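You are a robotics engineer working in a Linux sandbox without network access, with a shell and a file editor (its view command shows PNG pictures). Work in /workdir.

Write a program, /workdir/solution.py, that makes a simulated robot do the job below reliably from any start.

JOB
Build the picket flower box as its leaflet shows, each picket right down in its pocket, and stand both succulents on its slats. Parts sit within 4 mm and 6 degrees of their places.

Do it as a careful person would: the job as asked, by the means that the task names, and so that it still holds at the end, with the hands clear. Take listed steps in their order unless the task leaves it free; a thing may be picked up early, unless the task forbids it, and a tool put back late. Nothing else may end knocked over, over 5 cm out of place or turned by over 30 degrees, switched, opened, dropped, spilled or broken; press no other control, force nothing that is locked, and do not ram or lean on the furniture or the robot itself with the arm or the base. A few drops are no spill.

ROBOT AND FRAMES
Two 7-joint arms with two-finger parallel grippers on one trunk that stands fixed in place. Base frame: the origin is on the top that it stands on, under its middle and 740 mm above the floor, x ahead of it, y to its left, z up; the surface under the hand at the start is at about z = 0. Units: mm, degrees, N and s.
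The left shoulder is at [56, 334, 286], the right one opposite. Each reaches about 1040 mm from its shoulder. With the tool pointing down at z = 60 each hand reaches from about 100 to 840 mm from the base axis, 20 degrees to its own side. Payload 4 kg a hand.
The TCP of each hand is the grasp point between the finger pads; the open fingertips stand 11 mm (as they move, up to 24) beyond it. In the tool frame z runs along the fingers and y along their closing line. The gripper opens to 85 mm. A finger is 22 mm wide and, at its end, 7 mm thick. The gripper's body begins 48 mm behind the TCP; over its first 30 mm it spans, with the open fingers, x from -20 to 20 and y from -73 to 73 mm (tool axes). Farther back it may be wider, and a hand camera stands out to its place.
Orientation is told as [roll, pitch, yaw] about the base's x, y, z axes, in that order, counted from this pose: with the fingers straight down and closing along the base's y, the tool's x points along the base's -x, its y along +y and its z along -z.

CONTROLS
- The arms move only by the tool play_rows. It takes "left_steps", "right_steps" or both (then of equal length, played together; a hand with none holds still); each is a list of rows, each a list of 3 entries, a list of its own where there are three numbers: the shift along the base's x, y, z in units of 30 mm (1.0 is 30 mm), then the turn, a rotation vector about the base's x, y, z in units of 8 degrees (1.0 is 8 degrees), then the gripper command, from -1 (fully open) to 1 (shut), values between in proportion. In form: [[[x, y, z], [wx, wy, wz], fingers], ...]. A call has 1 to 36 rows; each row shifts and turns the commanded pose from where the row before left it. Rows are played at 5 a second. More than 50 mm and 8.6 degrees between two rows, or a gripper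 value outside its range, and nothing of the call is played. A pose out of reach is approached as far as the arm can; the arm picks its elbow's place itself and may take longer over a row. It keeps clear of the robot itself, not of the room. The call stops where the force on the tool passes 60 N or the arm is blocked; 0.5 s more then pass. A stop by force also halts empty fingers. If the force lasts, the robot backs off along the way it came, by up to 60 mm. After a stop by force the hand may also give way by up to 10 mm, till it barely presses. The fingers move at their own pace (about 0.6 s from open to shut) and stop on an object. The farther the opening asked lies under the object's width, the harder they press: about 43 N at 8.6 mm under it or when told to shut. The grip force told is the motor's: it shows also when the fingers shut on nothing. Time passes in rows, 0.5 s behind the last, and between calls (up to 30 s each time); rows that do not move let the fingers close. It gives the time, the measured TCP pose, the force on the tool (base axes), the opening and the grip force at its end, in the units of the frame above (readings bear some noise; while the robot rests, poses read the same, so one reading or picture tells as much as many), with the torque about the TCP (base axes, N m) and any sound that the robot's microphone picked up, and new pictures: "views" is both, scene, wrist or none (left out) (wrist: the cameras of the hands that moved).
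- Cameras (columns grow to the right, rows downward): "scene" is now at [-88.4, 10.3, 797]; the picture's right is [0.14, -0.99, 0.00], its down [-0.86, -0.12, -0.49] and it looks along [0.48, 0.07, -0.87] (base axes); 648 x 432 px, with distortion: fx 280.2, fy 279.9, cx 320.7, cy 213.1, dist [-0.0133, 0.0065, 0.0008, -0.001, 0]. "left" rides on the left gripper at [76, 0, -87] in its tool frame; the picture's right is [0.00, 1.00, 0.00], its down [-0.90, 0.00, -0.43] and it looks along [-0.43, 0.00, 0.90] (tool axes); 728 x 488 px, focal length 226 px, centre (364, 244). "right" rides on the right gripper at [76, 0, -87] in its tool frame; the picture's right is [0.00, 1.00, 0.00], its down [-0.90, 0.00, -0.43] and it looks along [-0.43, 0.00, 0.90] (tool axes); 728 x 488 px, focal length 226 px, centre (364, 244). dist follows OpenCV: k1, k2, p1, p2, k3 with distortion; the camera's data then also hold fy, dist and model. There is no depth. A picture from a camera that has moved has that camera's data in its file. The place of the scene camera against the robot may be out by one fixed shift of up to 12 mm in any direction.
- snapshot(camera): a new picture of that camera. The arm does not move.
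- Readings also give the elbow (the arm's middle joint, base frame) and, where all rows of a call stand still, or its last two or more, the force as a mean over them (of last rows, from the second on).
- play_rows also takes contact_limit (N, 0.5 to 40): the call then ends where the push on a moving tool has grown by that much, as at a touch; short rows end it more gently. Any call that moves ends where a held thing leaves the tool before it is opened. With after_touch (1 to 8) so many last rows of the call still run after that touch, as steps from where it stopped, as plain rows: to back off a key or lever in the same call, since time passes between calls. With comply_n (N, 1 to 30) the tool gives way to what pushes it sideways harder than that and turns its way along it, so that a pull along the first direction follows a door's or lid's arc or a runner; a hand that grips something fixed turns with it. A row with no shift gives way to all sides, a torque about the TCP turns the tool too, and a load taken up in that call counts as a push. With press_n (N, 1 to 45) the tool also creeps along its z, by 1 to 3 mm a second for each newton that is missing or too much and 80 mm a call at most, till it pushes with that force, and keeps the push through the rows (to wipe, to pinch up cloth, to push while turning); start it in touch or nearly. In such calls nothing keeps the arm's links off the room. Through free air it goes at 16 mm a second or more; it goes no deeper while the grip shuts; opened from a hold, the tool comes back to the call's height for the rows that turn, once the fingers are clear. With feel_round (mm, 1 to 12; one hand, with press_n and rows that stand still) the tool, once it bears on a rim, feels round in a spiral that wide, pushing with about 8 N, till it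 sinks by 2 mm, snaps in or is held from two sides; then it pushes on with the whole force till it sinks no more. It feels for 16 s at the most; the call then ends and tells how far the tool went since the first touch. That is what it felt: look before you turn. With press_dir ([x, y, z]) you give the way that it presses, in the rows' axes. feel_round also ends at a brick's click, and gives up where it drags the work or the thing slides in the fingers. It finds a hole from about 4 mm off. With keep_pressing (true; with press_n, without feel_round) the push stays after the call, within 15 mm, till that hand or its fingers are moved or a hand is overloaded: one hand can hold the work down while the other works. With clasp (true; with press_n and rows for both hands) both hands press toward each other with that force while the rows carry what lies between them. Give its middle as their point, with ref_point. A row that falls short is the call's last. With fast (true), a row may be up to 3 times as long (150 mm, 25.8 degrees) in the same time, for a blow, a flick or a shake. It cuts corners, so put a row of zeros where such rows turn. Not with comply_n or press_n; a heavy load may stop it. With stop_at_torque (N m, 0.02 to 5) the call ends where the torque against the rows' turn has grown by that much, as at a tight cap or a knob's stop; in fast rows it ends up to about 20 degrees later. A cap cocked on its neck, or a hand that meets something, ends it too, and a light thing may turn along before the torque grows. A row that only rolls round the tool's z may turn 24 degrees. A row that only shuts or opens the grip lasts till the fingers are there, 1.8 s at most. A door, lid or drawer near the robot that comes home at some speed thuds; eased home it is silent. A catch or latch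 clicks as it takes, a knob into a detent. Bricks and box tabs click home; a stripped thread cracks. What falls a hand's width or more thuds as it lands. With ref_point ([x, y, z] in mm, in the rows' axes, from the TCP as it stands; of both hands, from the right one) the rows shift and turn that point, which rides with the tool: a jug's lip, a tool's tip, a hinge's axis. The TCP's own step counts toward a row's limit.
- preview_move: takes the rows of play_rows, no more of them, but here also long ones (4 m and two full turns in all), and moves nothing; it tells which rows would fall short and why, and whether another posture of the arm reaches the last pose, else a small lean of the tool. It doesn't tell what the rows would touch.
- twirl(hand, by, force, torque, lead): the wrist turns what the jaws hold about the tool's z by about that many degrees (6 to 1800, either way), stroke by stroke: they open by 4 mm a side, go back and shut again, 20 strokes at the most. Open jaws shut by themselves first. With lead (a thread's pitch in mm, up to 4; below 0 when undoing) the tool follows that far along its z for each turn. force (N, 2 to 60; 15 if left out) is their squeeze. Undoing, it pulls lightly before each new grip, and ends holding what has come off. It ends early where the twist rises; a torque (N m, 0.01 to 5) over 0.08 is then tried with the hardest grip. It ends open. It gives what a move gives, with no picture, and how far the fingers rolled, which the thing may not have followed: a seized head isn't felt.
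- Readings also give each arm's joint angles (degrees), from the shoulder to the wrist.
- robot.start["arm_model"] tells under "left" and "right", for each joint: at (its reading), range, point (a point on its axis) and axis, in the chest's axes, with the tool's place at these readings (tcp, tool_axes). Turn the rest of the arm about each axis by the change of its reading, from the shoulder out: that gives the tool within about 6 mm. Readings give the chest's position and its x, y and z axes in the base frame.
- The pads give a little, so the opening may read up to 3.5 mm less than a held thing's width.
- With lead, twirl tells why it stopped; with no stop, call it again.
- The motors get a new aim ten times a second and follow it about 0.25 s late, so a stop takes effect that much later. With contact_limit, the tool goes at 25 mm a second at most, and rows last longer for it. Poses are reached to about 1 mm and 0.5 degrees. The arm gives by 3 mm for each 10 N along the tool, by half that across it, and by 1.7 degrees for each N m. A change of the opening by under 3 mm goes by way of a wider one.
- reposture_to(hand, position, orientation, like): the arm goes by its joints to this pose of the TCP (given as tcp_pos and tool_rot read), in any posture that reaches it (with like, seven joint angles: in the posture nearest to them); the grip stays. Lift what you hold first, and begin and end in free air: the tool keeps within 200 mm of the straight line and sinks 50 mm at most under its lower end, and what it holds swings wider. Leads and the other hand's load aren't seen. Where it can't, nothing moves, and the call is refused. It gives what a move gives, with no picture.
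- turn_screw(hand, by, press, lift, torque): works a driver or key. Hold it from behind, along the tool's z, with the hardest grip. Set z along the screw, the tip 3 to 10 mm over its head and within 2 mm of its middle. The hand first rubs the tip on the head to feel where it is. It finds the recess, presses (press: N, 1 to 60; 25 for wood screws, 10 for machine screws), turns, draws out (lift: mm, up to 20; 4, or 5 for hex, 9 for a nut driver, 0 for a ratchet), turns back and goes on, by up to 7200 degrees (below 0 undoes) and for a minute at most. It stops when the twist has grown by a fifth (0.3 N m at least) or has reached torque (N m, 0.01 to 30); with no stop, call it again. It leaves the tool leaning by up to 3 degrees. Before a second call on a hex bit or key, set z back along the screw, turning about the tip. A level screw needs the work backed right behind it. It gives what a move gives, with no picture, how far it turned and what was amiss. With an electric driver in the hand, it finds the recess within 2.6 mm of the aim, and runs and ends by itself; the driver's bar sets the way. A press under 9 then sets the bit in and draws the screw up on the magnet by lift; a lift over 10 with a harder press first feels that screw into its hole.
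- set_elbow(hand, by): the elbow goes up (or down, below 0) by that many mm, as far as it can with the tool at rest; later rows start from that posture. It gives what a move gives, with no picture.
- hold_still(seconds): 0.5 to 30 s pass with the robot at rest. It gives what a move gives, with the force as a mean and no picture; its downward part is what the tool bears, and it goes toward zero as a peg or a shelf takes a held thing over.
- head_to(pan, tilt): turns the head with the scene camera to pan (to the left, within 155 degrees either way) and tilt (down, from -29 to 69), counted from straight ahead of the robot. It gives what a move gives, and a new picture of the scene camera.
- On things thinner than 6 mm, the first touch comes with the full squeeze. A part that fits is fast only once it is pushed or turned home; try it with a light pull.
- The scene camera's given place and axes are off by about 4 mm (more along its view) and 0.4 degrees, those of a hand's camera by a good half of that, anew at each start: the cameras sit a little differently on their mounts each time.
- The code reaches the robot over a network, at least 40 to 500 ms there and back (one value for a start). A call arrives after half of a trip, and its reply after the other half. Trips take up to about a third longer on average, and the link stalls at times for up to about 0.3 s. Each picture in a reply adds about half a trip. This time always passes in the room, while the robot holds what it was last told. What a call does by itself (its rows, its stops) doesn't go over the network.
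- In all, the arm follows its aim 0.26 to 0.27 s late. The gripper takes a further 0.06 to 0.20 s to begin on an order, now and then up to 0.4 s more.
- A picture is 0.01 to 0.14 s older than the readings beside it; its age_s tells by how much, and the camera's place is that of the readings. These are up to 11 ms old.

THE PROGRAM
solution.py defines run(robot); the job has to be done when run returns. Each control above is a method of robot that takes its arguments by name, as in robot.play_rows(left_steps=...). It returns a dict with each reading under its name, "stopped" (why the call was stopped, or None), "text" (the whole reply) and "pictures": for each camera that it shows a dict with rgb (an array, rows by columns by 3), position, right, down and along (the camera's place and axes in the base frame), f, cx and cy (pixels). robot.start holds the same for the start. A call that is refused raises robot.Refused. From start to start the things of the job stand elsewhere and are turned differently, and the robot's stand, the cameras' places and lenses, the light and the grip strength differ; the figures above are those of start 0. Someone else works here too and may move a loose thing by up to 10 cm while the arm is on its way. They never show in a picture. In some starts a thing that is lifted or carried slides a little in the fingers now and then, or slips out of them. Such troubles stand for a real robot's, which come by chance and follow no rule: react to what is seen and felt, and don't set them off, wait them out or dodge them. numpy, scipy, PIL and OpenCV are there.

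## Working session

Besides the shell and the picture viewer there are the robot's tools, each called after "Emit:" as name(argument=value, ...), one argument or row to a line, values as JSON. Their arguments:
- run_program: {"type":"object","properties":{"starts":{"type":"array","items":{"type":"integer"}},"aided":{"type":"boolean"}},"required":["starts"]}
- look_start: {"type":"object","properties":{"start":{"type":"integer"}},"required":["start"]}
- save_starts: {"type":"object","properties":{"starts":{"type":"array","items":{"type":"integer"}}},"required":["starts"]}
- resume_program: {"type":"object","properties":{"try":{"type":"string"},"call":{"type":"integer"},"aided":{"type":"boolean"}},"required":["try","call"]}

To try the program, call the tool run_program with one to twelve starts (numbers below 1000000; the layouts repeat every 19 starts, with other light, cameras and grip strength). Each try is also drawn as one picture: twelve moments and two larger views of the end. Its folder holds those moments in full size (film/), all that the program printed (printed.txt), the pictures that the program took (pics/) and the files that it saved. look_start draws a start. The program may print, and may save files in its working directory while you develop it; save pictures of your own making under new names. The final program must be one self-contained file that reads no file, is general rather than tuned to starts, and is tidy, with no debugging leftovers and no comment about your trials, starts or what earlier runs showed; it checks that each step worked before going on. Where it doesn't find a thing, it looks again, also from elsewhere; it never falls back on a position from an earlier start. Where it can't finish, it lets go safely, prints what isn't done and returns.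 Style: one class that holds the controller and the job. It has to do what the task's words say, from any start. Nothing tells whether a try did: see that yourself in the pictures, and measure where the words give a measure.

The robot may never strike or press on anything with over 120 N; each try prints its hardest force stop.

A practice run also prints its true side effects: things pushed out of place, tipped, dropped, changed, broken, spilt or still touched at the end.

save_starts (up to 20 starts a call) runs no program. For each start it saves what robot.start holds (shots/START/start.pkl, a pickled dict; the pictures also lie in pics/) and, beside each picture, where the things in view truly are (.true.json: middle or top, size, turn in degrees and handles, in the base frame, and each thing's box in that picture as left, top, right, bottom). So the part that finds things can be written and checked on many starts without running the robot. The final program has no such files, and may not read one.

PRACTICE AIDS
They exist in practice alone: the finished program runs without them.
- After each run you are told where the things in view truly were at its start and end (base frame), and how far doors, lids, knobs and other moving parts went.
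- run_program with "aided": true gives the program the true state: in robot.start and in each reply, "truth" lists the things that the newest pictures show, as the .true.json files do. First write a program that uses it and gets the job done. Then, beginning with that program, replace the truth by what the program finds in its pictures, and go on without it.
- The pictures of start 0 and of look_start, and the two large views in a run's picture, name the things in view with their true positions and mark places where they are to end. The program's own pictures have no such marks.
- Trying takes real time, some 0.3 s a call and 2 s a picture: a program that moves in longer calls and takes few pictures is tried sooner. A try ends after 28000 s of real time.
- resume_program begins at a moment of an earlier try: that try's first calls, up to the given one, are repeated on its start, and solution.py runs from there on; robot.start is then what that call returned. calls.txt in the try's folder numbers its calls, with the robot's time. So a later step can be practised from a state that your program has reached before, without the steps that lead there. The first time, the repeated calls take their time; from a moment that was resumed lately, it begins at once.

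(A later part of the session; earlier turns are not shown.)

```bash
cd /workdir && cat src/c_vision.py
```

```text
# ---------------------------------------------------------------- pictures

EDGE_CONTRAST = 0.012
# Log ratios of red and of blue to green, against the frame's wood; their tolerance; the least brightness.
COLOURS = {"green": (-0.48, -0.10, 0.15, -1.5), "pine": (-0.02, 0.0, 0.065, -0.7),
           "slat": (-0.06, 0.055, 0.06, -0.6), "white": (-0.13, 0.17, 0.06, -0.15),
           "clay": (0.31, 0.0, 0.15, -1.5)}


def make_view(picture, screens=()):
    """A picture with its camera; screens are solids of the robot that stand in its way."""
    pose = shift(*picture["position"])
    pose[:3, :3] = Rotation.from_matrix(
        np.array([picture["right"], picture["down"], picture["along"]], float).T).as_matrix()
    return {"given": pose, "pose": pose, "screens": list(screens),
            "focal": np.array([picture["f"], picture.get("fy", picture["f"])], float),
            "centre": np.array([picture["cx"], picture["cy"]], float),
            "radial": np.array(picture.get("dist", (0, 0))[:2], float),
            "image": np.sqrt(np.asarray(picture["rgb"], np.float32) / 255)}


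def project(view, points):
    """Pixels of points, and their depths; the depth is infinite where they miss the picture."""
    local = moved(inv(view["pose"]), points)
    depth = local[..., 2]
    flat = local[..., :2] / np.maximum(depth, 1.0)[..., None]
    squared = np.minimum((flat ** 2).sum(-1, keepdims=True), 4.0)
    pixels = flat * (1 + squared * (view["radial"][0] + squared * view["radial"][1])) * view["focal"] \
        + view["centre"]
    height, width = view["image"].shape[:2]
    inside = (depth > 20) & ((pixels > 4) & (pixels < (width - 5, height - 5))).all(-1)
    return pixels, np.where(inside, depth, np.inf)


def showing(edges, eyes):
    """Which edge points form a visible crease or the outline, for eyes in the thing's frame."""
    a, b = (eyes @ edges[:, k:k + 3].T + edges[:, k + 3] for k in (6, 10))
    steep = 0.06 * np.linalg.norm(eyes, axis=-1, keepdims=True)
    sharp = (edges[:, 6:9] * edges[:, 10:13]).sum(1) < 0.8
    return ((a > 0) != (b > 0)) | ((a > steep) & (b > steep) & sharp)


def on_outline(edges, eyes):
    """Which edge points lie on the outline, for eyes in the thing's frame."""
    return (eyes @ edges[:, 6:9].T + edges[:, 9] > 0) != (eyes @ edges[:, 10:13].T + edges[:, 13] > 0)


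def visible_edges(view, thing, pose, others):
    """Indices of the thing's edge points that the camera can see."""
    eye = moved(inv(pose), view["pose"][:3, 3])
    index = np.flatnonzero(showing(thing["edges"], eye))
    index = index[first_hit(eye, thing["edges"][index, :3] - eye, thing["bodies"], -0.4) > 1]
    points, eye = moved(pose, thing["edges"][index, :3]), view["pose"][:3, 3]
    return index[np.isfinite(project(view, points)[1]) & (first_hit(eye, points - eye, others, -0.3) > 1)
                 & (first_hit(eye, points - eye, view["screens"], 1.0) > 1)]


def match_edges(view, points, tangents, reach):
    """Pixel offsets, along the normals, from model edges to the picture's nearest clear edges."""
    pixels = project(view, points)[0]
    ahead = project(view, points + tangents)[0] - pixels
    ahead /= np.linalg.norm(ahead, axis=1, keepdims=True) + 1e-9
    normals = ahead[:, ::-1] * (-1, 1)
    steps = np.arange(-reach - 1.5, reach + 1.51, 0.25)
    profile = 0
    for sideways in (-1.2, 0.0, 1.2):
        grid = (pixels[:, None] + steps[:, None] * normals[:, None] + sideways * ahead[:, None]).astype(np.float32)
        profile = profile + cv2.remap(view["image"], grid, None, cv2.INTER_CUBIC, borderMode=cv2.BORDER_REPLICATE)
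    slope = np.linalg.norm(gaussian_filter1d(profile, 2.4, axis=1, order=1), axis=2) * 4 / 3
    peak = (slope >= np.roll(slope, 1, 1)) & (slope > np.roll(slope, -1, 1)) & (np.abs(steps) <= reach)
    merit = np.where(peak & (slope > EDGE_CONTRAST), slope * np.exp(-0.5 * (steps / (0.6 * reach)) ** 2), 0)
    best, rows = merit.argmax(1).clip(1, len(steps) - 2), np.arange(len(points))
    a, b, c = (slope[rows, best + k] for k in (-1, 0, 1))
    offsets = steps[best] + 0.125 * (a - c) / np.minimum(a - 2 * b + c, -1e-9)
    return np.where(merit.max(1) > 0, offsets, np.nan), normals


def fit(thing, pose, views, others, spread, axes=np.eye(4), reaches=(5, 3, 2, 1.5, 1.5), camera_spread=None):
    """Moves the thing's model onto the pictures' edges.

    spread holds the likely errors of the pose: three shifts and three turns, in the given axes.
    With camera_spread the mount of the camera that took all the views is corrected as well.
    Returns the pose, the share of visible edge points that match, and how many full views they make.
    """
    scale = np.r_[spread, np.zeros(6) if camera_spread is None else camera_spread]
    total, support, seen = np.zeros(12), 0.0, 0.0
    for reach in reaches:
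        slopes, errors, count = [], [], 0
        for view in views:
            edges = thing["edges"][visible_edges(view, thing, pose, others)]
            count += len(edges)
            if len(edges) < 3:
                continue
            points = moved(pose, edges[:, :3])
            offsets, normals = match_edges(view, points, edges[:, 3:6] @ pose[:3, :3].T, reach)
            good = np.isfinite(offsets)
            points, normals = points[good], normals[good] * view["focal"]
            local = moved(inv(view["pose"]), points)
            pull = np.c_[normals, -(normals * local[:, :2]).sum(1) / local[:, 2]] / local[:, 2:]
            world = pull @ view["pose"][:3, :3].T
            slopes.append(np.c_[world @ axes[:3, :3], np.radians(np.cross(points - pose[:3, 3], world)) @ axes[:3, :3],
                                -pull, np.radians(np.cross(pull, local))] * scale)
            errors.append(offsets[good])
        if not errors:
            return pose, 0.0, 0.0
        slopes, errors, step = np.vstack(slopes), np.concatenate(errors), np.zeros(12)
        for _ in range(5):
            weights = 1 / (1 + ((errors - slopes @ step) / (0.3 * reach)) ** 2)
            weighted = slopes.T * weights * 0.5
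            step = np.linalg.solve(weighted @ slopes + np.eye(12), weighted @ errors - total)
        total += step
        change = step * scale
        pose = placed(nudge(np.r_[0, 0, 0, axes[:3, :3] @ change[3:6]]) @ pose, pose[:3, 3] + axes[:3, :3] @ change[:3])
        for view in views:
            view["pose"] = view["pose"] @ nudge(change[6:])
        support = (np.abs(errors - slopes @ step) < 1.0).sum() / count
        seen = count / max(showing(thing["edges"], moved(inv(pose), v["pose"][:3, 3])).sum() for v in views)
    return pose, float(support), float(seen)


def skin_colours(view, thing, pose, others):
    """Log colours of the thing's faces where the camera can see them."""
    eye = view["pose"][:3, 3]
    local = moved(inv(pose), eye)
    skin = thing["skin"][thing["skin"][:, 3:6] @ local + thing["skin"][:, 6] > 0.15 * np.linalg.norm(local)]
    points = moved(pose, skin[:, :3])
    pixels, depth = project(view, points)
    u, v = np.round(pixels[np.isfinite(depth) & (first_hit(eye, points - eye, [*others, *view["screens"]], 1.0) > 1)]
                    ).astype(int).T
    return log_colours(view)[v, u]


def log_colours(view):
    if "logs" not in view:
        logs = 2 * np.log(cv2.GaussianBlur(view["image"], (0, 0), 0.8) + 0.01)
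        view["logs"] = np.dstack([logs[..., 0] - logs[..., 1], logs[..., 2] - logs[..., 1], logs[..., 1]])
    return view["logs"]


def likeness(view, logs, colour):
    """How well log colours agree with a named colour, from 0 to 1."""
    red, blue, tolerance, floor = COLOURS[colour]
    logs = logs - view["wood"]
    off = ((logs[..., 0] - red) ** 2 + (logs[..., 1] - blue) ** 2) / tolerance ** 2
    return np.clip(1.5 - 0.6 * off, 0, 1) * np.clip(1 + 5 * (logs[..., 2] - floor), 0, 1)


def match(kind, pose, spread, views, others):
    """Fits a part to views. Gives its pose, the share of its edges that match, and how well its colour does."""
    thing = MODELS[kind]
    pose, support, seen = fit(thing, pose, views, others, spread, reaches=(4, 3, 2, 1.5))
    tints = np.concatenate([likeness(view, skin_colours(view, thing, pose, others), thing["colour"]) for view in views])
    return pose, support * (seen > 0.2), tints.mean() if len(tints) > 10 else 1.0


def rim_contrast(view, pose):
    """How much more like clay the picture is on the rim of a pot at a pose than just outside it."""
    eye, angles, means = view["pose"][:3, 3], np.arange(48) * np.pi / 24, []
    for radius in (POT_RADIUS - 1.6, POT_RADIUS + 2.4):
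        points = moved(pose, np.c_[radius * np.cos(angles), radius * np.sin(angles), np.full(48, POT_HEIGHT)])
        pixels, depth = project(view, points)
        seen = np.isfinite(depth) & (first_hit(eye, points - eye, view["screens"], 1.0) > 1) \
            & (first_hit(eye, points - eye, solids_of("pot", pose)[:2], -0.5) > 1)
        u, v = np.round(pixels[seen]).astype(int).T
        means.append(likeness(view, log_colours(view)[v, u], "clay").mean() if seen.sum() > 3 else 0.0)
    return means[0] - means[1]


def edge_runs(view):
    """For eight directions, how clearly an edge runs that way near each pixel."""
    if "runs" not in view:
        smooth = cv2.GaussianBlur(view["image"], (0, 0), 0.7)
        du, dv = (cv2.Sobel(smooth, cv2.CV_32F, k, 1 - k, scale=1 / 8) for k in (1, 0))
        slopes = [np.linalg.norm(dv * float(np.cos(a)) - du * float(np.sin(a)), axis=2) for a in np.arange(8) * np.pi / 8]
        runs = [np.clip((slopes[k] - 1.5 * slopes[k - 4]) / (2 * EDGE_CONTRAST) - 0.15, 0, 1) for k in range(8)]
        view["runs"] = np.array([cv2.GaussianBlur(run, (0, 0), 1.3) * 1.3 for run in runs]).clip(0, 1)
    return view["runs"]


def depth_map(view, bodies):
    """Depth of the nearest solid, for every fourth pixel."""
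    height, width = view["image"].shape[:2]
    flat = (np.dstack(np.meshgrid(np.arange(1.5, width + 2, 4), np.arange(1.5, height + 2, 4)))
            - view["centre"]) / view["focal"]
    rays = np.dstack([flat, np.ones(flat.shape[:2])]).reshape(-1, 3) @ view["pose"][:3, :3].T
    return first_hit(view["pose"][:3, 3], rays, [*bodies, *view["screens"]]).reshape(flat.shape[:2])


def rate(thing, poses, view, depths, tint, detail=60):
    """For many poses of a thing, how far the picture's edges and colours speak for each."""
    eyes = np.einsum("nji,nj->ni", poses[:, :3, :3], view["pose"][:3, 3] - poses[:, :3, 3])

    def sample(points):
        pixels, depth = project(view, points @ poses[:, :3, :3].transpose(0, 2, 1) + poses[:, None, :3, 3])
        u, v = np.moveaxis(np.where(np.isfinite(depth)[..., None], pixels + 0.5, 0).astype(int), -1, 0)
        return pixels, u, v, np.isfinite(depth) & (depth < depths[v // 4, u // 4] + 8)

    edges = thing["edges"][:detail * (3 if thing["colour"] == "clay" else 1)]
    facing = showing(edges, eyes)
    pixels, u, v, seen = sample(edges[:, :3])
    ahead = sample(edges[:, :3] + edges[:, 3:6])[0] - pixels
    way = np.round(np.arctan2(ahead[..., 1], ahead[..., 0]) * 8 / np.pi).astype(int) % 8
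    merit = ((edge_runs(view)[way, v, u] - 0.3) * (facing & seen)).sum(1) / facing.sum(1).clip(1)
    if tint is not None:
        outward = edges[:, :3] - thing["middle"]
        outward -= edges[:, 3:6] * (outward * edges[:, 3:6]).sum(1, keepdims=True)
        outline = on_outline(edges, eyes)
        _, u, v, seen = sample(edges[:, :3] + 7 * outward / np.linalg.norm(outward, axis=1, keepdims=True))
        spill = tint[v, u] * (outline & seen & np.isinf(depths[v // 4, u // 4]))
        merit -= 0.5 * spill.sum(1) / outline.sum(1).clip(1) * (thing["colour"] != "white")
        skin = thing["skin"][:detail]
        facing = eyes @ skin[:, 3:6].T + skin[:, 6] > 0.15 * np.linalg.norm(eyes, axis=1, keepdims=True)
        _, u, v, seen = sample(skin[:, :3])
        merit += ((tint[v, u] - 0.6) * (facing & seen)).sum(1) / facing.sum(1).clip(1)
    return merit


def evidence(thing, views, others):
    """For each view: the view, the depths of known solids, and the likeness to the thing's colour."""
    return [(view, depth_map(view, others), thing["colour"] and likeness(view, log_colours(view), thing["colour"]))
            for view in views]


def merit_of(thing, poses, maps, detail):
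    return np.concatenate([np.mean([rate(thing, batch, *layers, detail) for layers in maps], axis=0)
                           for batch in np.array_split(poses, len(poses) // 3000 + 1)])


def tinted(points, maps, blur):
    """Which points have the wanted colour near them in most of the views that show them."""
    votes = np.zeros(len(points))
    for view, depths, tint in maps:
        pixels, depth = project(view, points)
        u, v = np.where(np.isfinite(depth)[:, None], pixels, 0).astype(int).T
        near = cv2.dilate(cv2.blur(tint, (3, 3)), np.ones((blur, blur)))[v, u] > 0.5
        votes += np.where(near, 1.0, -0.9) * (np.isfinite(depth) & (depth < depths[v // 4, u // 4] + 8))
    return votes > 0


def search(thing, seeds, maps, spread):
    """The best distinct poses near the seeds, by random steps that shrink; spread is in base axes."""
    chance = np.random.default_rng(1)

    def leaders(poses, detail, keep):
        order = np.argsort(-merit_of(thing, poses, maps, detail))
        cells = np.c_[(poses[:, :3, :3] @ thing["middle"] + poses[:, :3, 3]) // (3 * spread[0]),
                      np.round(1.5 * poses[:, :3, 2]), np.round(2 * np.abs(poses[:, :3, 0]) * (thing["colour"] != "clay"))]
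        return poses[order[np.sort(np.unique(cells[order], axis=0, return_index=True)[1])[:keep]]]

    poses = leaders(seeds, 30, 150)
    for size, detail, keep in ((1.0, 60, 80), (0.6, 90, 40), (0.4, 150, 20), (0.25, 250, 12), (0.15, 250, 8)):
        tries = np.repeat(poses, 30, axis=0)
        steps = chance.normal(size=(len(tries), 6)) * spread * size
        steps[::30] = 0
        middles = tries[:, :3, :3] @ thing["middle"] + tries[:, :3, 3]
        tries[:, :3, :3] = Rotation.from_rotvec(steps[:, 3:], degrees=True).as_matrix() @ tries[:, :3, :3]
        tries[:, :3, 3] = middles + steps[:, :3] - tries[:, :3, :3] @ thing["middle"]
        poses = leaders(tries, detail, keep)
    return poses


def locate(thing, seeds, views, spread):
    """The best poses of a large thing, by its edges alone."""
    plain = {**thing, "colour": None}
    return search(plain, seeds, evidence(plain, views, []), spread)


def grid_poses(attitudes, xs, ys, yaws):
    """Every attitude, turned by every yaw, at every point of a grid."""
    turns = np.array([spin("z", yaw) @ attitude for attitude in attitudes for yaw in yaws])
    places = np.array([(x, y, 0.0) for x in xs for y in ys])
    poses = np.tile(turns, (len(places), 1, 1))
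    poses[:, :3, 3] += np.repeat(places, len(turns), axis=0)
    return poses


def picket_ends(kind, pose, view, tool, stiffness):
    """Pose of a picket held by its faces, from the rows in which its foot, shoulder and point show.

    The camera sees such a picket edge-on, along the picture's middle column. The foot stands against
    a plain ground; at the point, which lies in the gripper's soft shadow, only sharp steps count.
    stiffness is the cost of each millimetre by which it is taken to have slid along the fingers.
    """
    length, half = PICKET_LENGTH[kind], PICKET_WIDTH / 2 * np.sign((inv(tool) @ pose)[0, 0])
    marks = moved(inv(tool) @ pose, [(half, 0, 0), (half, 0, length - PICKET_POINT), (0, 0, length),
                                     (-half, 0, length - PICKET_POINT)])
    shifts = np.array([(x, 0, z) for x in np.arange(-7, 7.1, 0.5) for z in np.arange(-8, 28, 0.5)])
    swings = np.arange(-12, 12.01, 0.12)
    turns = np.array([shift(z=6) @ spin("y", swing) @ shift(z=-6) for swing in swings])
    points = marks @ turns[:, :3, :3].transpose(0, 2, 1) + turns[:, None, :3, 3] + shifts[:, None, None]
    foot, shoulder, point, beyond = np.moveaxis(project(view, moved(tool, points))[0][..., 1], -1, 0)
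    column = project(view, moved(tool, marks))[0][:, 0].mean()
    rows = np.arange(0, len(view["image"]), 0.25, dtype=np.float32)
    grid = np.dstack(np.meshgrid(column + np.arange(-2.5, 3), rows)).astype(np.float32)
    profile = cv2.remap(view["image"], grid, None, cv2.INTER_CUBIC, borderMode=cv2.BORDER_REPLICATE).mean(1)
    fine, medium, coarse = (4 * gaussian_filter1d(profile, blur, axis=0, order=1) for blur in (3.2, 8, 14))
    contrast = np.sqrt(np.clip((fine * medium).sum(1), 0, None))
    step = np.clip(np.linalg.norm(fine, axis=1) - 1.2 * np.linalg.norm(coarse, axis=1), 0, None)
    strength = step / (step + 0.02) * np.where(medium.sum(1) > 0, 1, 0.6)
    crossed = np.cumsum(np.clip(step / 0.012 - 1, 0, 1) * (step >= np.roll(step, 1)) * (step > np.roll(step, -1)))
    merit = 3 * np.interp(foot, rows, contrast / (contrast + 0.04)) + np.interp(np.maximum(point, beyond), rows, strength) \
        + 0.3 * np.interp(shoulder, rows, step / (step + 0.015)) \
        - 0.5 * np.clip(np.interp(point - 2, rows, crossed) - np.interp(shoulder + 3, rows, crossed), 0, 1) \
        - (np.abs(shifts) @ (0.08, 0, stiffness) + 0.15 * np.clip(-1.5 - shifts[:, 2], 0, None))[:, None] - 0.08 * np.abs(swings)
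    i, j = np.unravel_index(merit.argmax(), merit.shape)
    return tool @ shift(*shifts[i]) @ turns[j] @ inv(tool) @ pose
```

```bash
cd /workdir && sed -n 1,430p src/d_job.py
```

```text
# ---------------------------------------------------------------- the controller and the job

# Likely errors of a pose (x, y, z, then the turns about them), by the way in which the part rests.
LEVEL, ROUND = (4, 4, 0, 0, 0, 4), (4, 4, 0, 0, 0, 0)
SLOTTED, TUMBLED = (1.5, 1.5, 0, 1.5, 1.5, 0.7), (4, 4, 4, 4, 4, 4)
# Where a part is tried, one after the other, when it meets a rim: along it, across it, and turned.
TRIALS = ((0, 0, 0), (0, 0, 0), (0, 0, 0), (1.2, 0, 0), (-1.2, 0, 0), (0, 1.2, 0), (0, -1.2, 0), (0, 0, 0.9),
          (2.4, 0, 0), (-2.4, 0, 0), (0, 0, -0.9), (1.2, 1.2, 0), (-1.2, -1.2, 0), (1.2, -1.2, 0), (-1.2, 1.2, 0))
NAMES = {"green": "green picket", "pine": "pine picket", "white": "white picket", "slat": "slat", "pot": "succulent"}


class FlowerBox:
    """Drives the robot and does the job. Poses are kept in the coordinates of the box's frame.

    A step that fails raises RuntimeError; the job then lets go, looks again and tries anew.
    """

    def __init__(self, robot):
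        self.robot = robot
        self.state = robot.start
        self.site = {}  # the frame's pose in the base frame, as each camera and its arm measure it
        self.mount = {camera: np.eye(4) for camera in (*SIDE, "scene")}
        self.wood = {}  # the frame's colour in each camera
        self.opening = dict.fromkeys(SIDE, FULL_OPENING)
        self.fixed = BENCH + MODELS["frame"]["bodies"] + SURROUNDINGS
        self.seats = leaflet_seats()
        self.parts = []
        self.hand = None  # the hand that is out of its parking place
        self.held = None  # the part in that hand
        self.in_hand = np.eye(4)
        self.setbacks = []  # hands with tool poses at which taking or putting a part has failed

    # ------------------------------------------------------------ what is where

    def tool(self, hand):
        pose = shift(*self.state[hand + "_tcp_pos"])
        pose[:3, :3] = Rotation.from_euler("xyz", self.state[hand + "_tool_rot"], degrees=True).as_matrix()
        return inv(self.site[hand]) @ pose @ DOWN

    def gap(self, hand):
        return self.state[hand + "_finger_gap"]

    def room(self, hand, tool):
        return joint_room(hand, self.site[hand] @ tool)

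    def arm(self, hand):
        """Solids of an arm as it stands: its four links, then the gripper."""
        site, tool = self.site[hand], self.tool(hand)
        ends = moved(inv(site), arm_line(hand, site @ tool, self.state[hand + "_elbow"]))
        return [tube(a, b) for a, b in zip(ends, ends[1:])] + posed(gripper(round(self.gap(hand))), tool)

    def solids(self, but=None):
        """Everything on the table, except for the given part and the one in the hand."""
        return self.fixed + [body for part in self.parts if part is not but and part is not self.held
                             and not part["lost"] for body in solids_of(part["kind"], part["pose"])]

    def obstacles(self, hand, but=None):
        """What a hand must keep off, and the same in stacked form for its arm; the other hand is parked."""
        other = OTHER[hand]
        site, parked = self.site[other], self.parking(other)
        ends = moved(inv(site), arm_line(other, site @ parked, posture(other, site @ parked)[1]))
        foot = moved(inv(self.site[hand]), [SHOULDER[hand] * (1, 1, 0), SHOULDER[hand]])
        bodies = self.solids(but) + [tube(a, b) for a, b in zip(ends, ends[1:])] + posed(gripper(85), parked)
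        return bodies + [tube(*foot)], stacked(bodies)

    def clearance(self, hand, tool, opening, obstacles, limit=8.0):
        """Least distance of a gripper from the obstacles; negative too where its arm comes near them."""
        site = self.site[hand]
        ends = moved(inv(site), arm_line(hand, site @ tool, posture(hand, site @ tool)[1]))
        line = np.vstack([along(a, b, 35.0) for a, b in zip(ends[1:], ends[2:])] + [ends[2:]])
        shape = gripper_stack(round(opening))
        play = np.where(np.linalg.norm(line - tool[:3, 3], axis=1) < WRIST_TO_TCP + 1, 6, 20)
        if (distances(line, obstacles[1]) < LINK_RADIUS + play).any() \
                or crowds_column(moved(site @ tool, shape["points"])):
            return -1.0
        return gap_between(shape, tool, obstacles[0], limit)

    def parking(self, hand):
        pose = self.site[hand] @ shift(y=440 * SIDE[hand])
        return inv(self.site[hand]) @ shift(340, pose[1, 3], 340) @ spin("z", 180) @ DOWN

    # ------------------------------------------------------------ moving

    def follow(self, hand, poses, **options):
        """Moves a hand through poses and lets it settle. Tells whether it ended at a touch."""
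        finger = 1 - 2 * self.opening[hand] / FULL_OPENING
        path = [self.site[hand] @ pose for pose in (self.tool(hand), *poses)]
        rows = [[((b[:3, 3] - a[:3, 3]) / 30).tolist(), (turn_between(a, b) / 8).tolist(), finger]
                for a, b in zip(path, path[1:] + path[-1:] * 2)]
        rows.append(rows[-1])
        for first in range(0, len(rows), 36):
            self.state = self.robot.play_rows(**{hand + "_steps": rows[first:first + 36]}, **options)
            stopped = self.state["stopped"]
            if self.held and self.gap(hand) < self.held["width"] - 6:
                self.held.update(pose=self.tool(hand) @ self.in_hand, lost=True)
                self.held = None
                raise RuntimeError("the part slipped out of the fingers")
            if stopped and "contact_limit" in options:
                return True
            if stopped:
                raise RuntimeError("the arm was stopped: " + str(stopped))
        if np.linalg.norm((self.site[hand] @ self.tool(hand) - path[-1])[:3, 3]) > 12:
            raise RuntimeError("the arm fell short of its aim")
        return False

    def glide(self, hand, target, step=20.0, **options):
        return self.follow(hand, paced(straight(self.tool(hand), target), step), **options)

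    def lift(self, hand, height, step=20.0, **options):
        return self.glide(hand, shift(z=height) @ self.tool(hand), step, **options)

    def aim(self, hand, target, point=(0, 0, 0), tolerance=0.35):
        """Goes to a pose and corrects until a point of the tool frame stands true."""
        for _ in range(5):
            tool = self.tool(hand)
            error = moved(target, point) - moved(tool, point)
            askew = np.abs(turn_between(tool, target)).max() > 0.55
            if not askew and np.abs(error[:2]).max() < tolerance and abs(error[2]) < max(tolerance, 1):
                return
            gain = 0.6 if np.linalg.norm(error) < 1.5 else 1.0
            self.glide(hand, target if askew else shift(*gain * error) @ tool, 10.0)

    def set_fingers(self, hand, opening):
        self.opening[hand] = opening
        self.follow(hand, [self.tool(hand)])

    def route(self, hand, start, target, opening, obstacles, load=None):
        """The lowest free way between two poses: straight up, across by an even turn of the joints, straight down.

        load is the kind of a held part with its pose in the hand. Gives the way up and the rest, or None.
        """
        site, shape = self.site[hand], gripper_stack(round(opening))["points"]
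        if load:
            shape = np.vstack([shape, moved(load[1], MODELS[load[0]]["stack"]["points"])])

        def is_free(tool, margin):
            return self.clearance(hand, tool, opening, obstacles, margin + 1) > margin and not (
                load and gap_between(MODELS[load[0]]["stack"], tool @ load[1], obstacles[0], margin + 5) < margin + 4)

        for margin in (14.0, 6.0):
            high = [start, target]
            for height in range(100, 341, 20):
                raised = [shift(z=max(0.0, height - moved(pose, shape)[:, 2].min())) @ pose for pose in (start, target)]
                high = [new if self.room(hand, new) > margin / 2 - 11 else old for new, old in zip(raised, high)]
                first, last = (posture(hand, site @ pose)[0] for pose in high)
                across = paced(lambda share: inv(site) @ tool_at(hand, first + share * (last - first)), 30.0)
                if all(is_free(tool, margin) for tool in high + across):
                    return paced(straight(start, high[0]), 25.0), across + paced(straight(high[1], target), 25.0)
        return None

    def travel(self, hand, target, opening=None):
        """Takes a hand to a pose, after the other one has made way."""
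        if self.hand not in (None, hand):
            self.park()
        self.hand = hand
        way = self.route(hand, self.tool(hand), target, self.gap(hand) if opening is None else opening,
                         self.obstacles(hand), self.held and (self.held["kind"], self.in_hand))
        if not way:
            raise RuntimeError("no free way for the " + hand + " hand")
        if opening is not None:
            self.opening[hand] = min(self.opening[hand], opening)
        self.follow(hand, way[0])
        if abs(self.state[hand + "_joint angles"][2]) > 50 and self.tool(hand)[2, 3] > 250 and not self.held:
            self.reposture(hand, self.tool(hand))
        if opening is not None:
            self.opening[hand] = opening
        self.follow(hand, way[1])

    def park(self):
        if self.hand:
            self.travel(self.hand, self.parking(self.hand), FULL_OPENING)
            if abs(self.state[self.hand + "_joint angles"][2]) > 30:
                self.reposture(self.hand, self.parking(self.hand))
            self.hand = None

    def reposture(self, hand, target):
        """Goes to a pose in free air by the joints, so that the elbow ends up high."""
        pose = self.site[hand] @ target
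        angles = Rotation.from_matrix((pose @ DOWN)[:3, :3]).as_euler("xyz", degrees=True)
        self.state = self.robot.reposture_to(hand=hand, position=pose[:3, 3].tolist(), orientation=angles.tolist(),
                                             like=posture(hand, pose)[0].tolist())

    # ------------------------------------------------------------ seeing

    def look(self, camera):
        screens = [body for hand in SIDE if hand in self.site for body in self.arm(hand)[:None if hand != camera else 1]]
        if camera in SIDE:
            screens += posed(gripper(round(self.gap(camera)))[:-3], self.tool(camera))
        view = make_view(self.robot.snapshot(camera=camera)["pictures"][camera], screens)
        view["pose"] = inv(self.site[camera]) @ view["given"] @ self.mount[camera]
        view["wood"] = self.wood.get(camera)
        return view

    def look_down(self, point, height=290.0, hand=None, yaws=range(0, 360, 30)):
        """A picture from a hand's camera held right over a point, in a list that is empty if none gets there."""
        options = []
        for candidate, yaw in itertools.product([hand] if hand else SIDE, yaws):
            tool = shift(point[0], point[1], height) @ spin("z", yaw) @ DOWN @ shift(x=-60)
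            room = self.room(candidate, tool)
            if room > 0:
                span = np.linalg.norm(moved(self.site[candidate], tool[:3, 3]) - SHOULDER[candidate])
                options.append((span / 10 - min(room, 25) - 15 * (candidate == self.hand), candidate, tool))
        for _, candidate, tool in sorted(options, key=lambda option: option[0]):
            if self.route(candidate, self.parking(candidate), tool, FULL_OPENING, self.obstacles(candidate)) \
                    and self.clearance(candidate, tool, FULL_OPENING, self.obstacles(candidate), 20.0) >= 20:
                self.travel(candidate, tool, FULL_OPENING)
                return [self.look(candidate)]
        return []

    def find_bench(self):
        """Finds the board and the frame with the head's camera, and the leaflet behind them."""
        seeds = grid_poses([np.eye(4)], np.arange(150, 500, 10), np.arange(-320, 321, 10), np.arange(-32, 33, 4))
        for pan, tilt in ((0, 60), (20, 55), (-20, 55), (0, 45)):
            self.state = self.robot.head_to(pan=pan, tilt=tilt)
            view = make_view(self.robot.snapshot(camera="scene")["pictures"]["scene"])
            for pose in locate(MODELS["board"], seeds, [view], (5, 5, 0, 0, 0, 2))[:4]:
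                pose, support, seen = fit(MODELS["frame"], pose, [view], [], (8, 8, 8, 0, 0, 2), reaches=(3, 2, 1.5, 1.5))
                wood = np.median(skin_colours(view, MODELS["frame"], pose, []), axis=0)
                board = np.median(skin_colours(view, MODELS["board"], pose, []), axis=0)
                if support > 0.7 and seen > 0.5 and (wood - board) @ (1, -1, 0) > 0.08:
                    self.site = {"scene": pose, **dict.fromkeys(SIDE, shift(z=-pose[2, 3]) @ pose)}
                    self.wood["scene"] = wood
                    return
        raise RuntimeError("the frame was not found")

    def find_leaflet(self):
        """Adds the leaflet, which stands behind the board, and the head's post to what must not be touched."""
        seeds = grid_poses([np.eye(4)], np.arange(310, 350, 5), np.arange(-300, 301, 5), np.arange(-6, 7, 2))
        pose = locate(MODELS["leaflet"], seeds, [self.look("scene")], (2, 3, 0, 0, 0, 1))[0]
        post = posed([turned([(50, 0), (50, 900)], spacing=30.0)], inv(self.site["scene"]))
        self.fixed = self.fixed + solids_of("leaflet", shift(BOARD_X[1] + 108, pose[1, 3])) + post

    def calibrate(self, hand):
        """Measures the frame and the mount of a hand's camera, from views a quarter turn apart."""
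        frame, views = MODELS["frame"], []
        seeds = grid_poses([np.eye(4)], np.arange(-36, 37, 3), np.arange(-36, 37, 3), np.arange(-4, 5, 2))
        for height, yaw in ((230, 0), (190, 90), (190, 180), (210, 135), (190, 45)):
            self.travel(hand, shift(z=height) @ spin("z", yaw * SIDE[hand]) @ DOWN @ shift(x=-15), FULL_OPENING)
            views.append(self.look(hand))
            if len(views) < 3:
                continue
            fits = []
            for pose in locate(frame, seeds, views, (1.5, 1.5, 0, 0, 0, 1)):
                copies = [dict(view) for view in views]
                fits.append((*fit(frame, pose, copies, [], (5, 5, 0, 0, 0, 2), reaches=(5, 4, 3, 2, 1.5, 1.5),
                                  camera_spread=(2, 2, 4, 0.3, 0.3, 0.3)), copies))
            pose, support, _, fitted = max(fits, key=lambda result: result[1])
            if support > 0.97 - 0.04 * len(views):
                self.mount[hand] = inv(fitted[0]["given"]) @ self.site[hand] @ fitted[0]["pose"]
                self.site[hand] = self.site[hand] @ pose
                self.wood[hand] = np.median(np.vstack([skin_colours(view, frame, pose, []) for view in fitted]), axis=0)
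                return [{**view, "pose": inv(pose) @ view["pose"], "wood": self.wood[hand]} for view in fitted]
        raise RuntimeError("the " + hand + " camera did not find the frame")

    def track_frame(self, view):
        """Corrects where the frame is taken to be; it has a little play on the board."""
        parts = [body for part in self.parts for body in solids_of(part["kind"], part["pose"])]
        pose, support, seen = fit(MODELS["frame"], np.eye(4), [view], parts, (0.5, 0.5, 0, 0, 0, 0.2), reaches=(2.5, 1.5, 1.5))
        if support > 0.7 and seen > 0.15:
            pose = straight(np.eye(4), pose)(0.6)
            self.site = {camera: site @ pose for camera, site in self.site.items()}
            view["pose"] = inv(pose) @ view["pose"]

    def track_load(self, hand, view):
        """Corrects the pose of the held part in the fingers, where it may have slid. A height just felt counts for more."""
        kind, tool = self.held["kind"], self.tool(hand)
        pose = tool @ self.in_hand
        if self.held["width"] == PICKET_THICKNESS:
            if self.in_hand[2, 2] < -0.75:
                seen = picket_ends(kind, pose, view, tool, 0.12 if self.held["felt"] else 0.02)
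                pose = seen if np.linalg.norm((seen - pose)[:3, 3]) > 3 else straight(pose, seen)(0.5)
            pose = fit(MODELS[kind], pose, [view], [], (0, 0.3, 0, 0, 0, 0), tool, (2, 1.5))[0]
        else:
            thing = MODELS["slat core" if kind == "slat" else kind]
            if kind == "slat":
                thing = {**thing, "edges": thing["edges"][on_outline(thing["edges"], moved(inv(self.in_hand), CAMERA))]}
            fits = []
            for slide, x in itertools.product((0, 4, 8, 12), (0, -5, 5)):
                seen, support, _ = fit(thing, shift(z=-slide) @ tool @ shift(x) @ self.in_hand, [view], [],
                                       (1.5, 0.3, 1.5, 0, 2, 0.2), tool)
                step = (seen - pose)[:3, 3]
                cost = 0.025 * np.linalg.norm(step[:2]) + (0.05 if self.held["felt"] else 0.01) * abs(step[2])
                if support > 0.5:
                    fits.append((support - cost + (0.6 * rim_contrast(view, seen) if kind == "pot" else 0), seen))
            pose = max(fits, key=lambda result: result[0], default=(0, pose))[1]
        self.in_hand = inv(tool) @ pose
        self.held.update(pose=pose, felt=False)

    def spot(self, kind, views, families, but=None):
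        """The likeliest new part of a kind in the views, or None; families holds seed poses with their spread."""
        thing, others, hits = MODELS[kind], self.solids(but), []
        whole, maps = stacked(others), evidence(thing, views, others)
        props = [body for body in others if body["high"][2] > BOARD_TOP]
        for seeds, spread in families:
            if len(seeds) > 1:
                seeds = seeds[tinted(middle_of(kind, seeds), maps, 41 if kind == "pot" else 5)]
                seeds = seeds[distances(middle_of(kind, seeds), whole) > 3]
                if len(seeds) and spread != SLOTTED:
                    seeds = search(thing, seeds, maps, np.multiply(spread, 1.2))
            for seed in seeds:
                pose, support, tint = match(kind, seed, spread, views, others)
                merit = support > 0.55 and tint > 0.5 and merit_of(thing, pose[None], maps, 400)[0]
                if merit > 0 and not overlaps(kind, pose, whole):
                    mark = merit + support
                    if spread == TUMBLED:
                        mark -= 0.2 if gap_between(thing["stack"], pose, props) < 4 else 0.5
                    hits.append((mark + 0.05 * (spread == SLOTTED),
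                                 {"kind": kind, "pose": pose, "seed": seed, "spread": spread, "lost": False, "seat": None}))
        return max(hits, key=lambda hit: hit[0])[1] if hits else None

    def resting_places(self, kind, centre, radius):
        """Seed poses of a part that stands in a slot or pocket, or rests on the table, near a point."""
        xs, ys = (np.arange(max(c - radius, low + 20), min(c + radius, high - 20), 8.0)
                  for c, (low, high) in zip(centre, (TABLE_X, TABLE_Y)))
        families = []
        for attitude in resting(kind):
            upright_pot = kind == "pot" and lean(attitude) < 1
            seeds = grid_poses([attitude], xs, ys, [0] if upright_pot else range(0, 180 if kind == "slat" else 360, 12))
            middles = middle_of(kind, seeds)
            seeds[on_board(middles), 2, 3] += BOARD_TOP
            if kind == "pot":
                seeds[(np.abs(middles[:, :2]) < (55, 90)).all(1), 2, 3] += NOTCH_SEAT + SLAT_THICKNESS - BOARD_TOP
            families.append((seeds, ROUND if upright_pot else LEVEL))
        if kind != "pot":
            slots = [place for place in self.seats if place["depth"] and (place["kind"] == "slat") == (kind == "slat")]
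            families.append((np.array([slot["pose"] for slot in slots + rack_seats(kind) * (kind != "slat")]), SLOTTED))
        return families

    @staticmethod
    def tumbled_places(kind, centre, radius):
        """Seed poses of a part that lies anyhow on other things, near a point."""
        chance = np.random.default_rng(2)
        count = 150000
        seeds = np.tile(np.eye(4), (count, 1, 1))
        seeds[:, :3, :3] = Rotation.random(count, random_state=2).as_matrix()
        seeds[:, :2, 3] = centre[:2] + chance.uniform(-radius, radius, (count, 2)) - middle_of(kind, seeds)[:, :2]
        corners = np.vstack([body["corners"] for body in MODELS[kind]["bodies"]])[::4 if kind == "pot" else 1]
        seeds[:, 2, 3] = chance.uniform(0, 90, count) - (seeds[:, 2, :3] @ corners.T).min(1)
        return [(seeds, TUMBLED)]

    def survey(self):
        """Calibrates both hands and takes stock of all the parts."""
        views = []
        for hand in ("right", "left"):
            views += self.calibrate(hand)[1:2]
            views += self.look_down((40, 320 * SIDE[hand]), hand=hand, yaws=[-90 * SIDE[hand]])
        self.park()
        views.append(self.look("scene"))
        for kind in sorted((place["kind"] for place in self.seats), key=KINDS.index):
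            families = [(np.array([slot["pose"] for slot in rack_seats(kind)]), SLOTTED)] if kind in PICKET_LENGTH \
                else self.resting_places(kind, (0, 0), 700)
            self.parts += filter(None, [self.spot(kind, views, families)])

    def hunt(self, part):
        """Looks for a lost part from several sides, first where it was last, then all over the table."""
        kind, centre, views = part["kind"], middle_of(part["kind"], part["pose"]), []
        lookouts = [(centre[:2] + offset, 200) for offset in ((0, 0), (-70, 90), (70, -90), (-70, -90), (70, 90))]
        lookouts += [(np.array((x, y)), 260) for y in (-480, -240, 0, 240, 480) for x in (-150, 100)]
        for point, radius in lookouts:
            views = views[-2:] + self.look_down(point)
            if len(views) < 2:
                continue
            near = centre if radius == 200 else point
            found = self.spot(kind, views, self.resting_places(kind, near[:2], radius)
                              + self.tumbled_places(kind, near, 0.7 * radius), part)
            if found:
                part.update(found)
                return
        self.parts.remove(part)
        raise RuntimeError("a " + NAMES[kind] + " was not found")

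    def confirm(self, part, views):
        """Measures a part anew. Tells whether it is still about where it was; else it counts as lost."""
        kind, before, spread = part["kind"], part["pose"], part["spread"]
        start = part["seed"] if spread == SLOTTED else before
        families = [(start[None], spread)]
        if spread in (LEVEL, ROUND):
            families += self.resting_places(kind, middle_of(kind, before)[:2], 130)
        found = self.spot(kind, views, families, part)
        if not found or not self.is_at(found, before, 6.0, 8.0):
            pose, support, tint = match(kind, start, spread, views, self.solids(part))
            if support > (0.72 if kind == "pot" else 0.82) and tint > 0.25:
                found = {"pose": pose, "lost": False}
        part.update(found or {"lost": True})
        part["lost"] = part["lost"] or not self.is_at(part, before, 6.0, 8.0)
        return not part["lost"]

    @staticmethod
    def is_at(part, pose, distance, angle):
        kind = part["kind"]
        askew = np.degrees(np.arccos(np.clip(part["pose"][:3, 2] @ pose[:3, 2], -1, 1))) if kind == "pot" else \
            min(np.linalg.norm(turn_between(part["pose"], pose @ twin)) for twin in SYMMETRIES[kind])
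        return np.linalg.norm(middle_of(kind, part["pose"]) - middle_of(kind, pose)) < distance and askew < angle

    # ------------------------------------------------------------ planning

    @staticmethod
    def way_out(tool):
        """The direction nearest to straight up in which the fingers slide off what lies between them."""
        way = UP - tool[:3, 1] * tool[2, 1]
        return way / np.linalg.norm(way)

    def stances(self, hand, kind, pose, grip):
        """Tool poses within the arm's reach that hold a part at a pose by a grip, the easiest first."""
        out = []
        for twin in SYMMETRIES[kind]:
            tool = pose @ twin @ grip["pose"]
            if tool[2, 2] > -0.1 or abs(tool[2, 1]) > 0.6:
                continue
            room = self.room(hand, tool)
            if room > 0 and min(self.room(hand, shift(z=z) @ tool) for z in (70, 150)) > -2:
                span = np.linalg.norm(moved(self.site[hand], tool[:3, 3]) - SHOULDER[hand])
                failures = sum(which == hand and np.abs((failed - tool)[:3] * (40, 40, 40, 1)).max() < 14
                               for which, failed in self.setbacks)
                out.append((0.8 * lean(tool) + 100 * abs(tool[2, 1]) + 1.5 * max(0, 15 - room) + 0.04 * span
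                            + 30 * failures ** 2, tool))
        return sorted(out, key=lambda stance: stance[0])

    def free_stance(self, hand, stances, width, obstacles):
        """The best of the stances that open fingers can enter and leave: its cost, tool pose and opening."""
        best = None
        for cost, tool in stances:
            if best and cost > best[0]:
                break
            for play, penalty in ((18, 0), (9, 12)):
                least = 6.0
                for out, opening in ((0, width), *((out, width + play) for out in (0, 12, 25, 40, 60, 85, 110, 140))):
                    at = shift(*out * self.way_out(tool)) @ tool
                    least = min(least, self.clearance(hand, at, opening, obstacles, 6.0))
```

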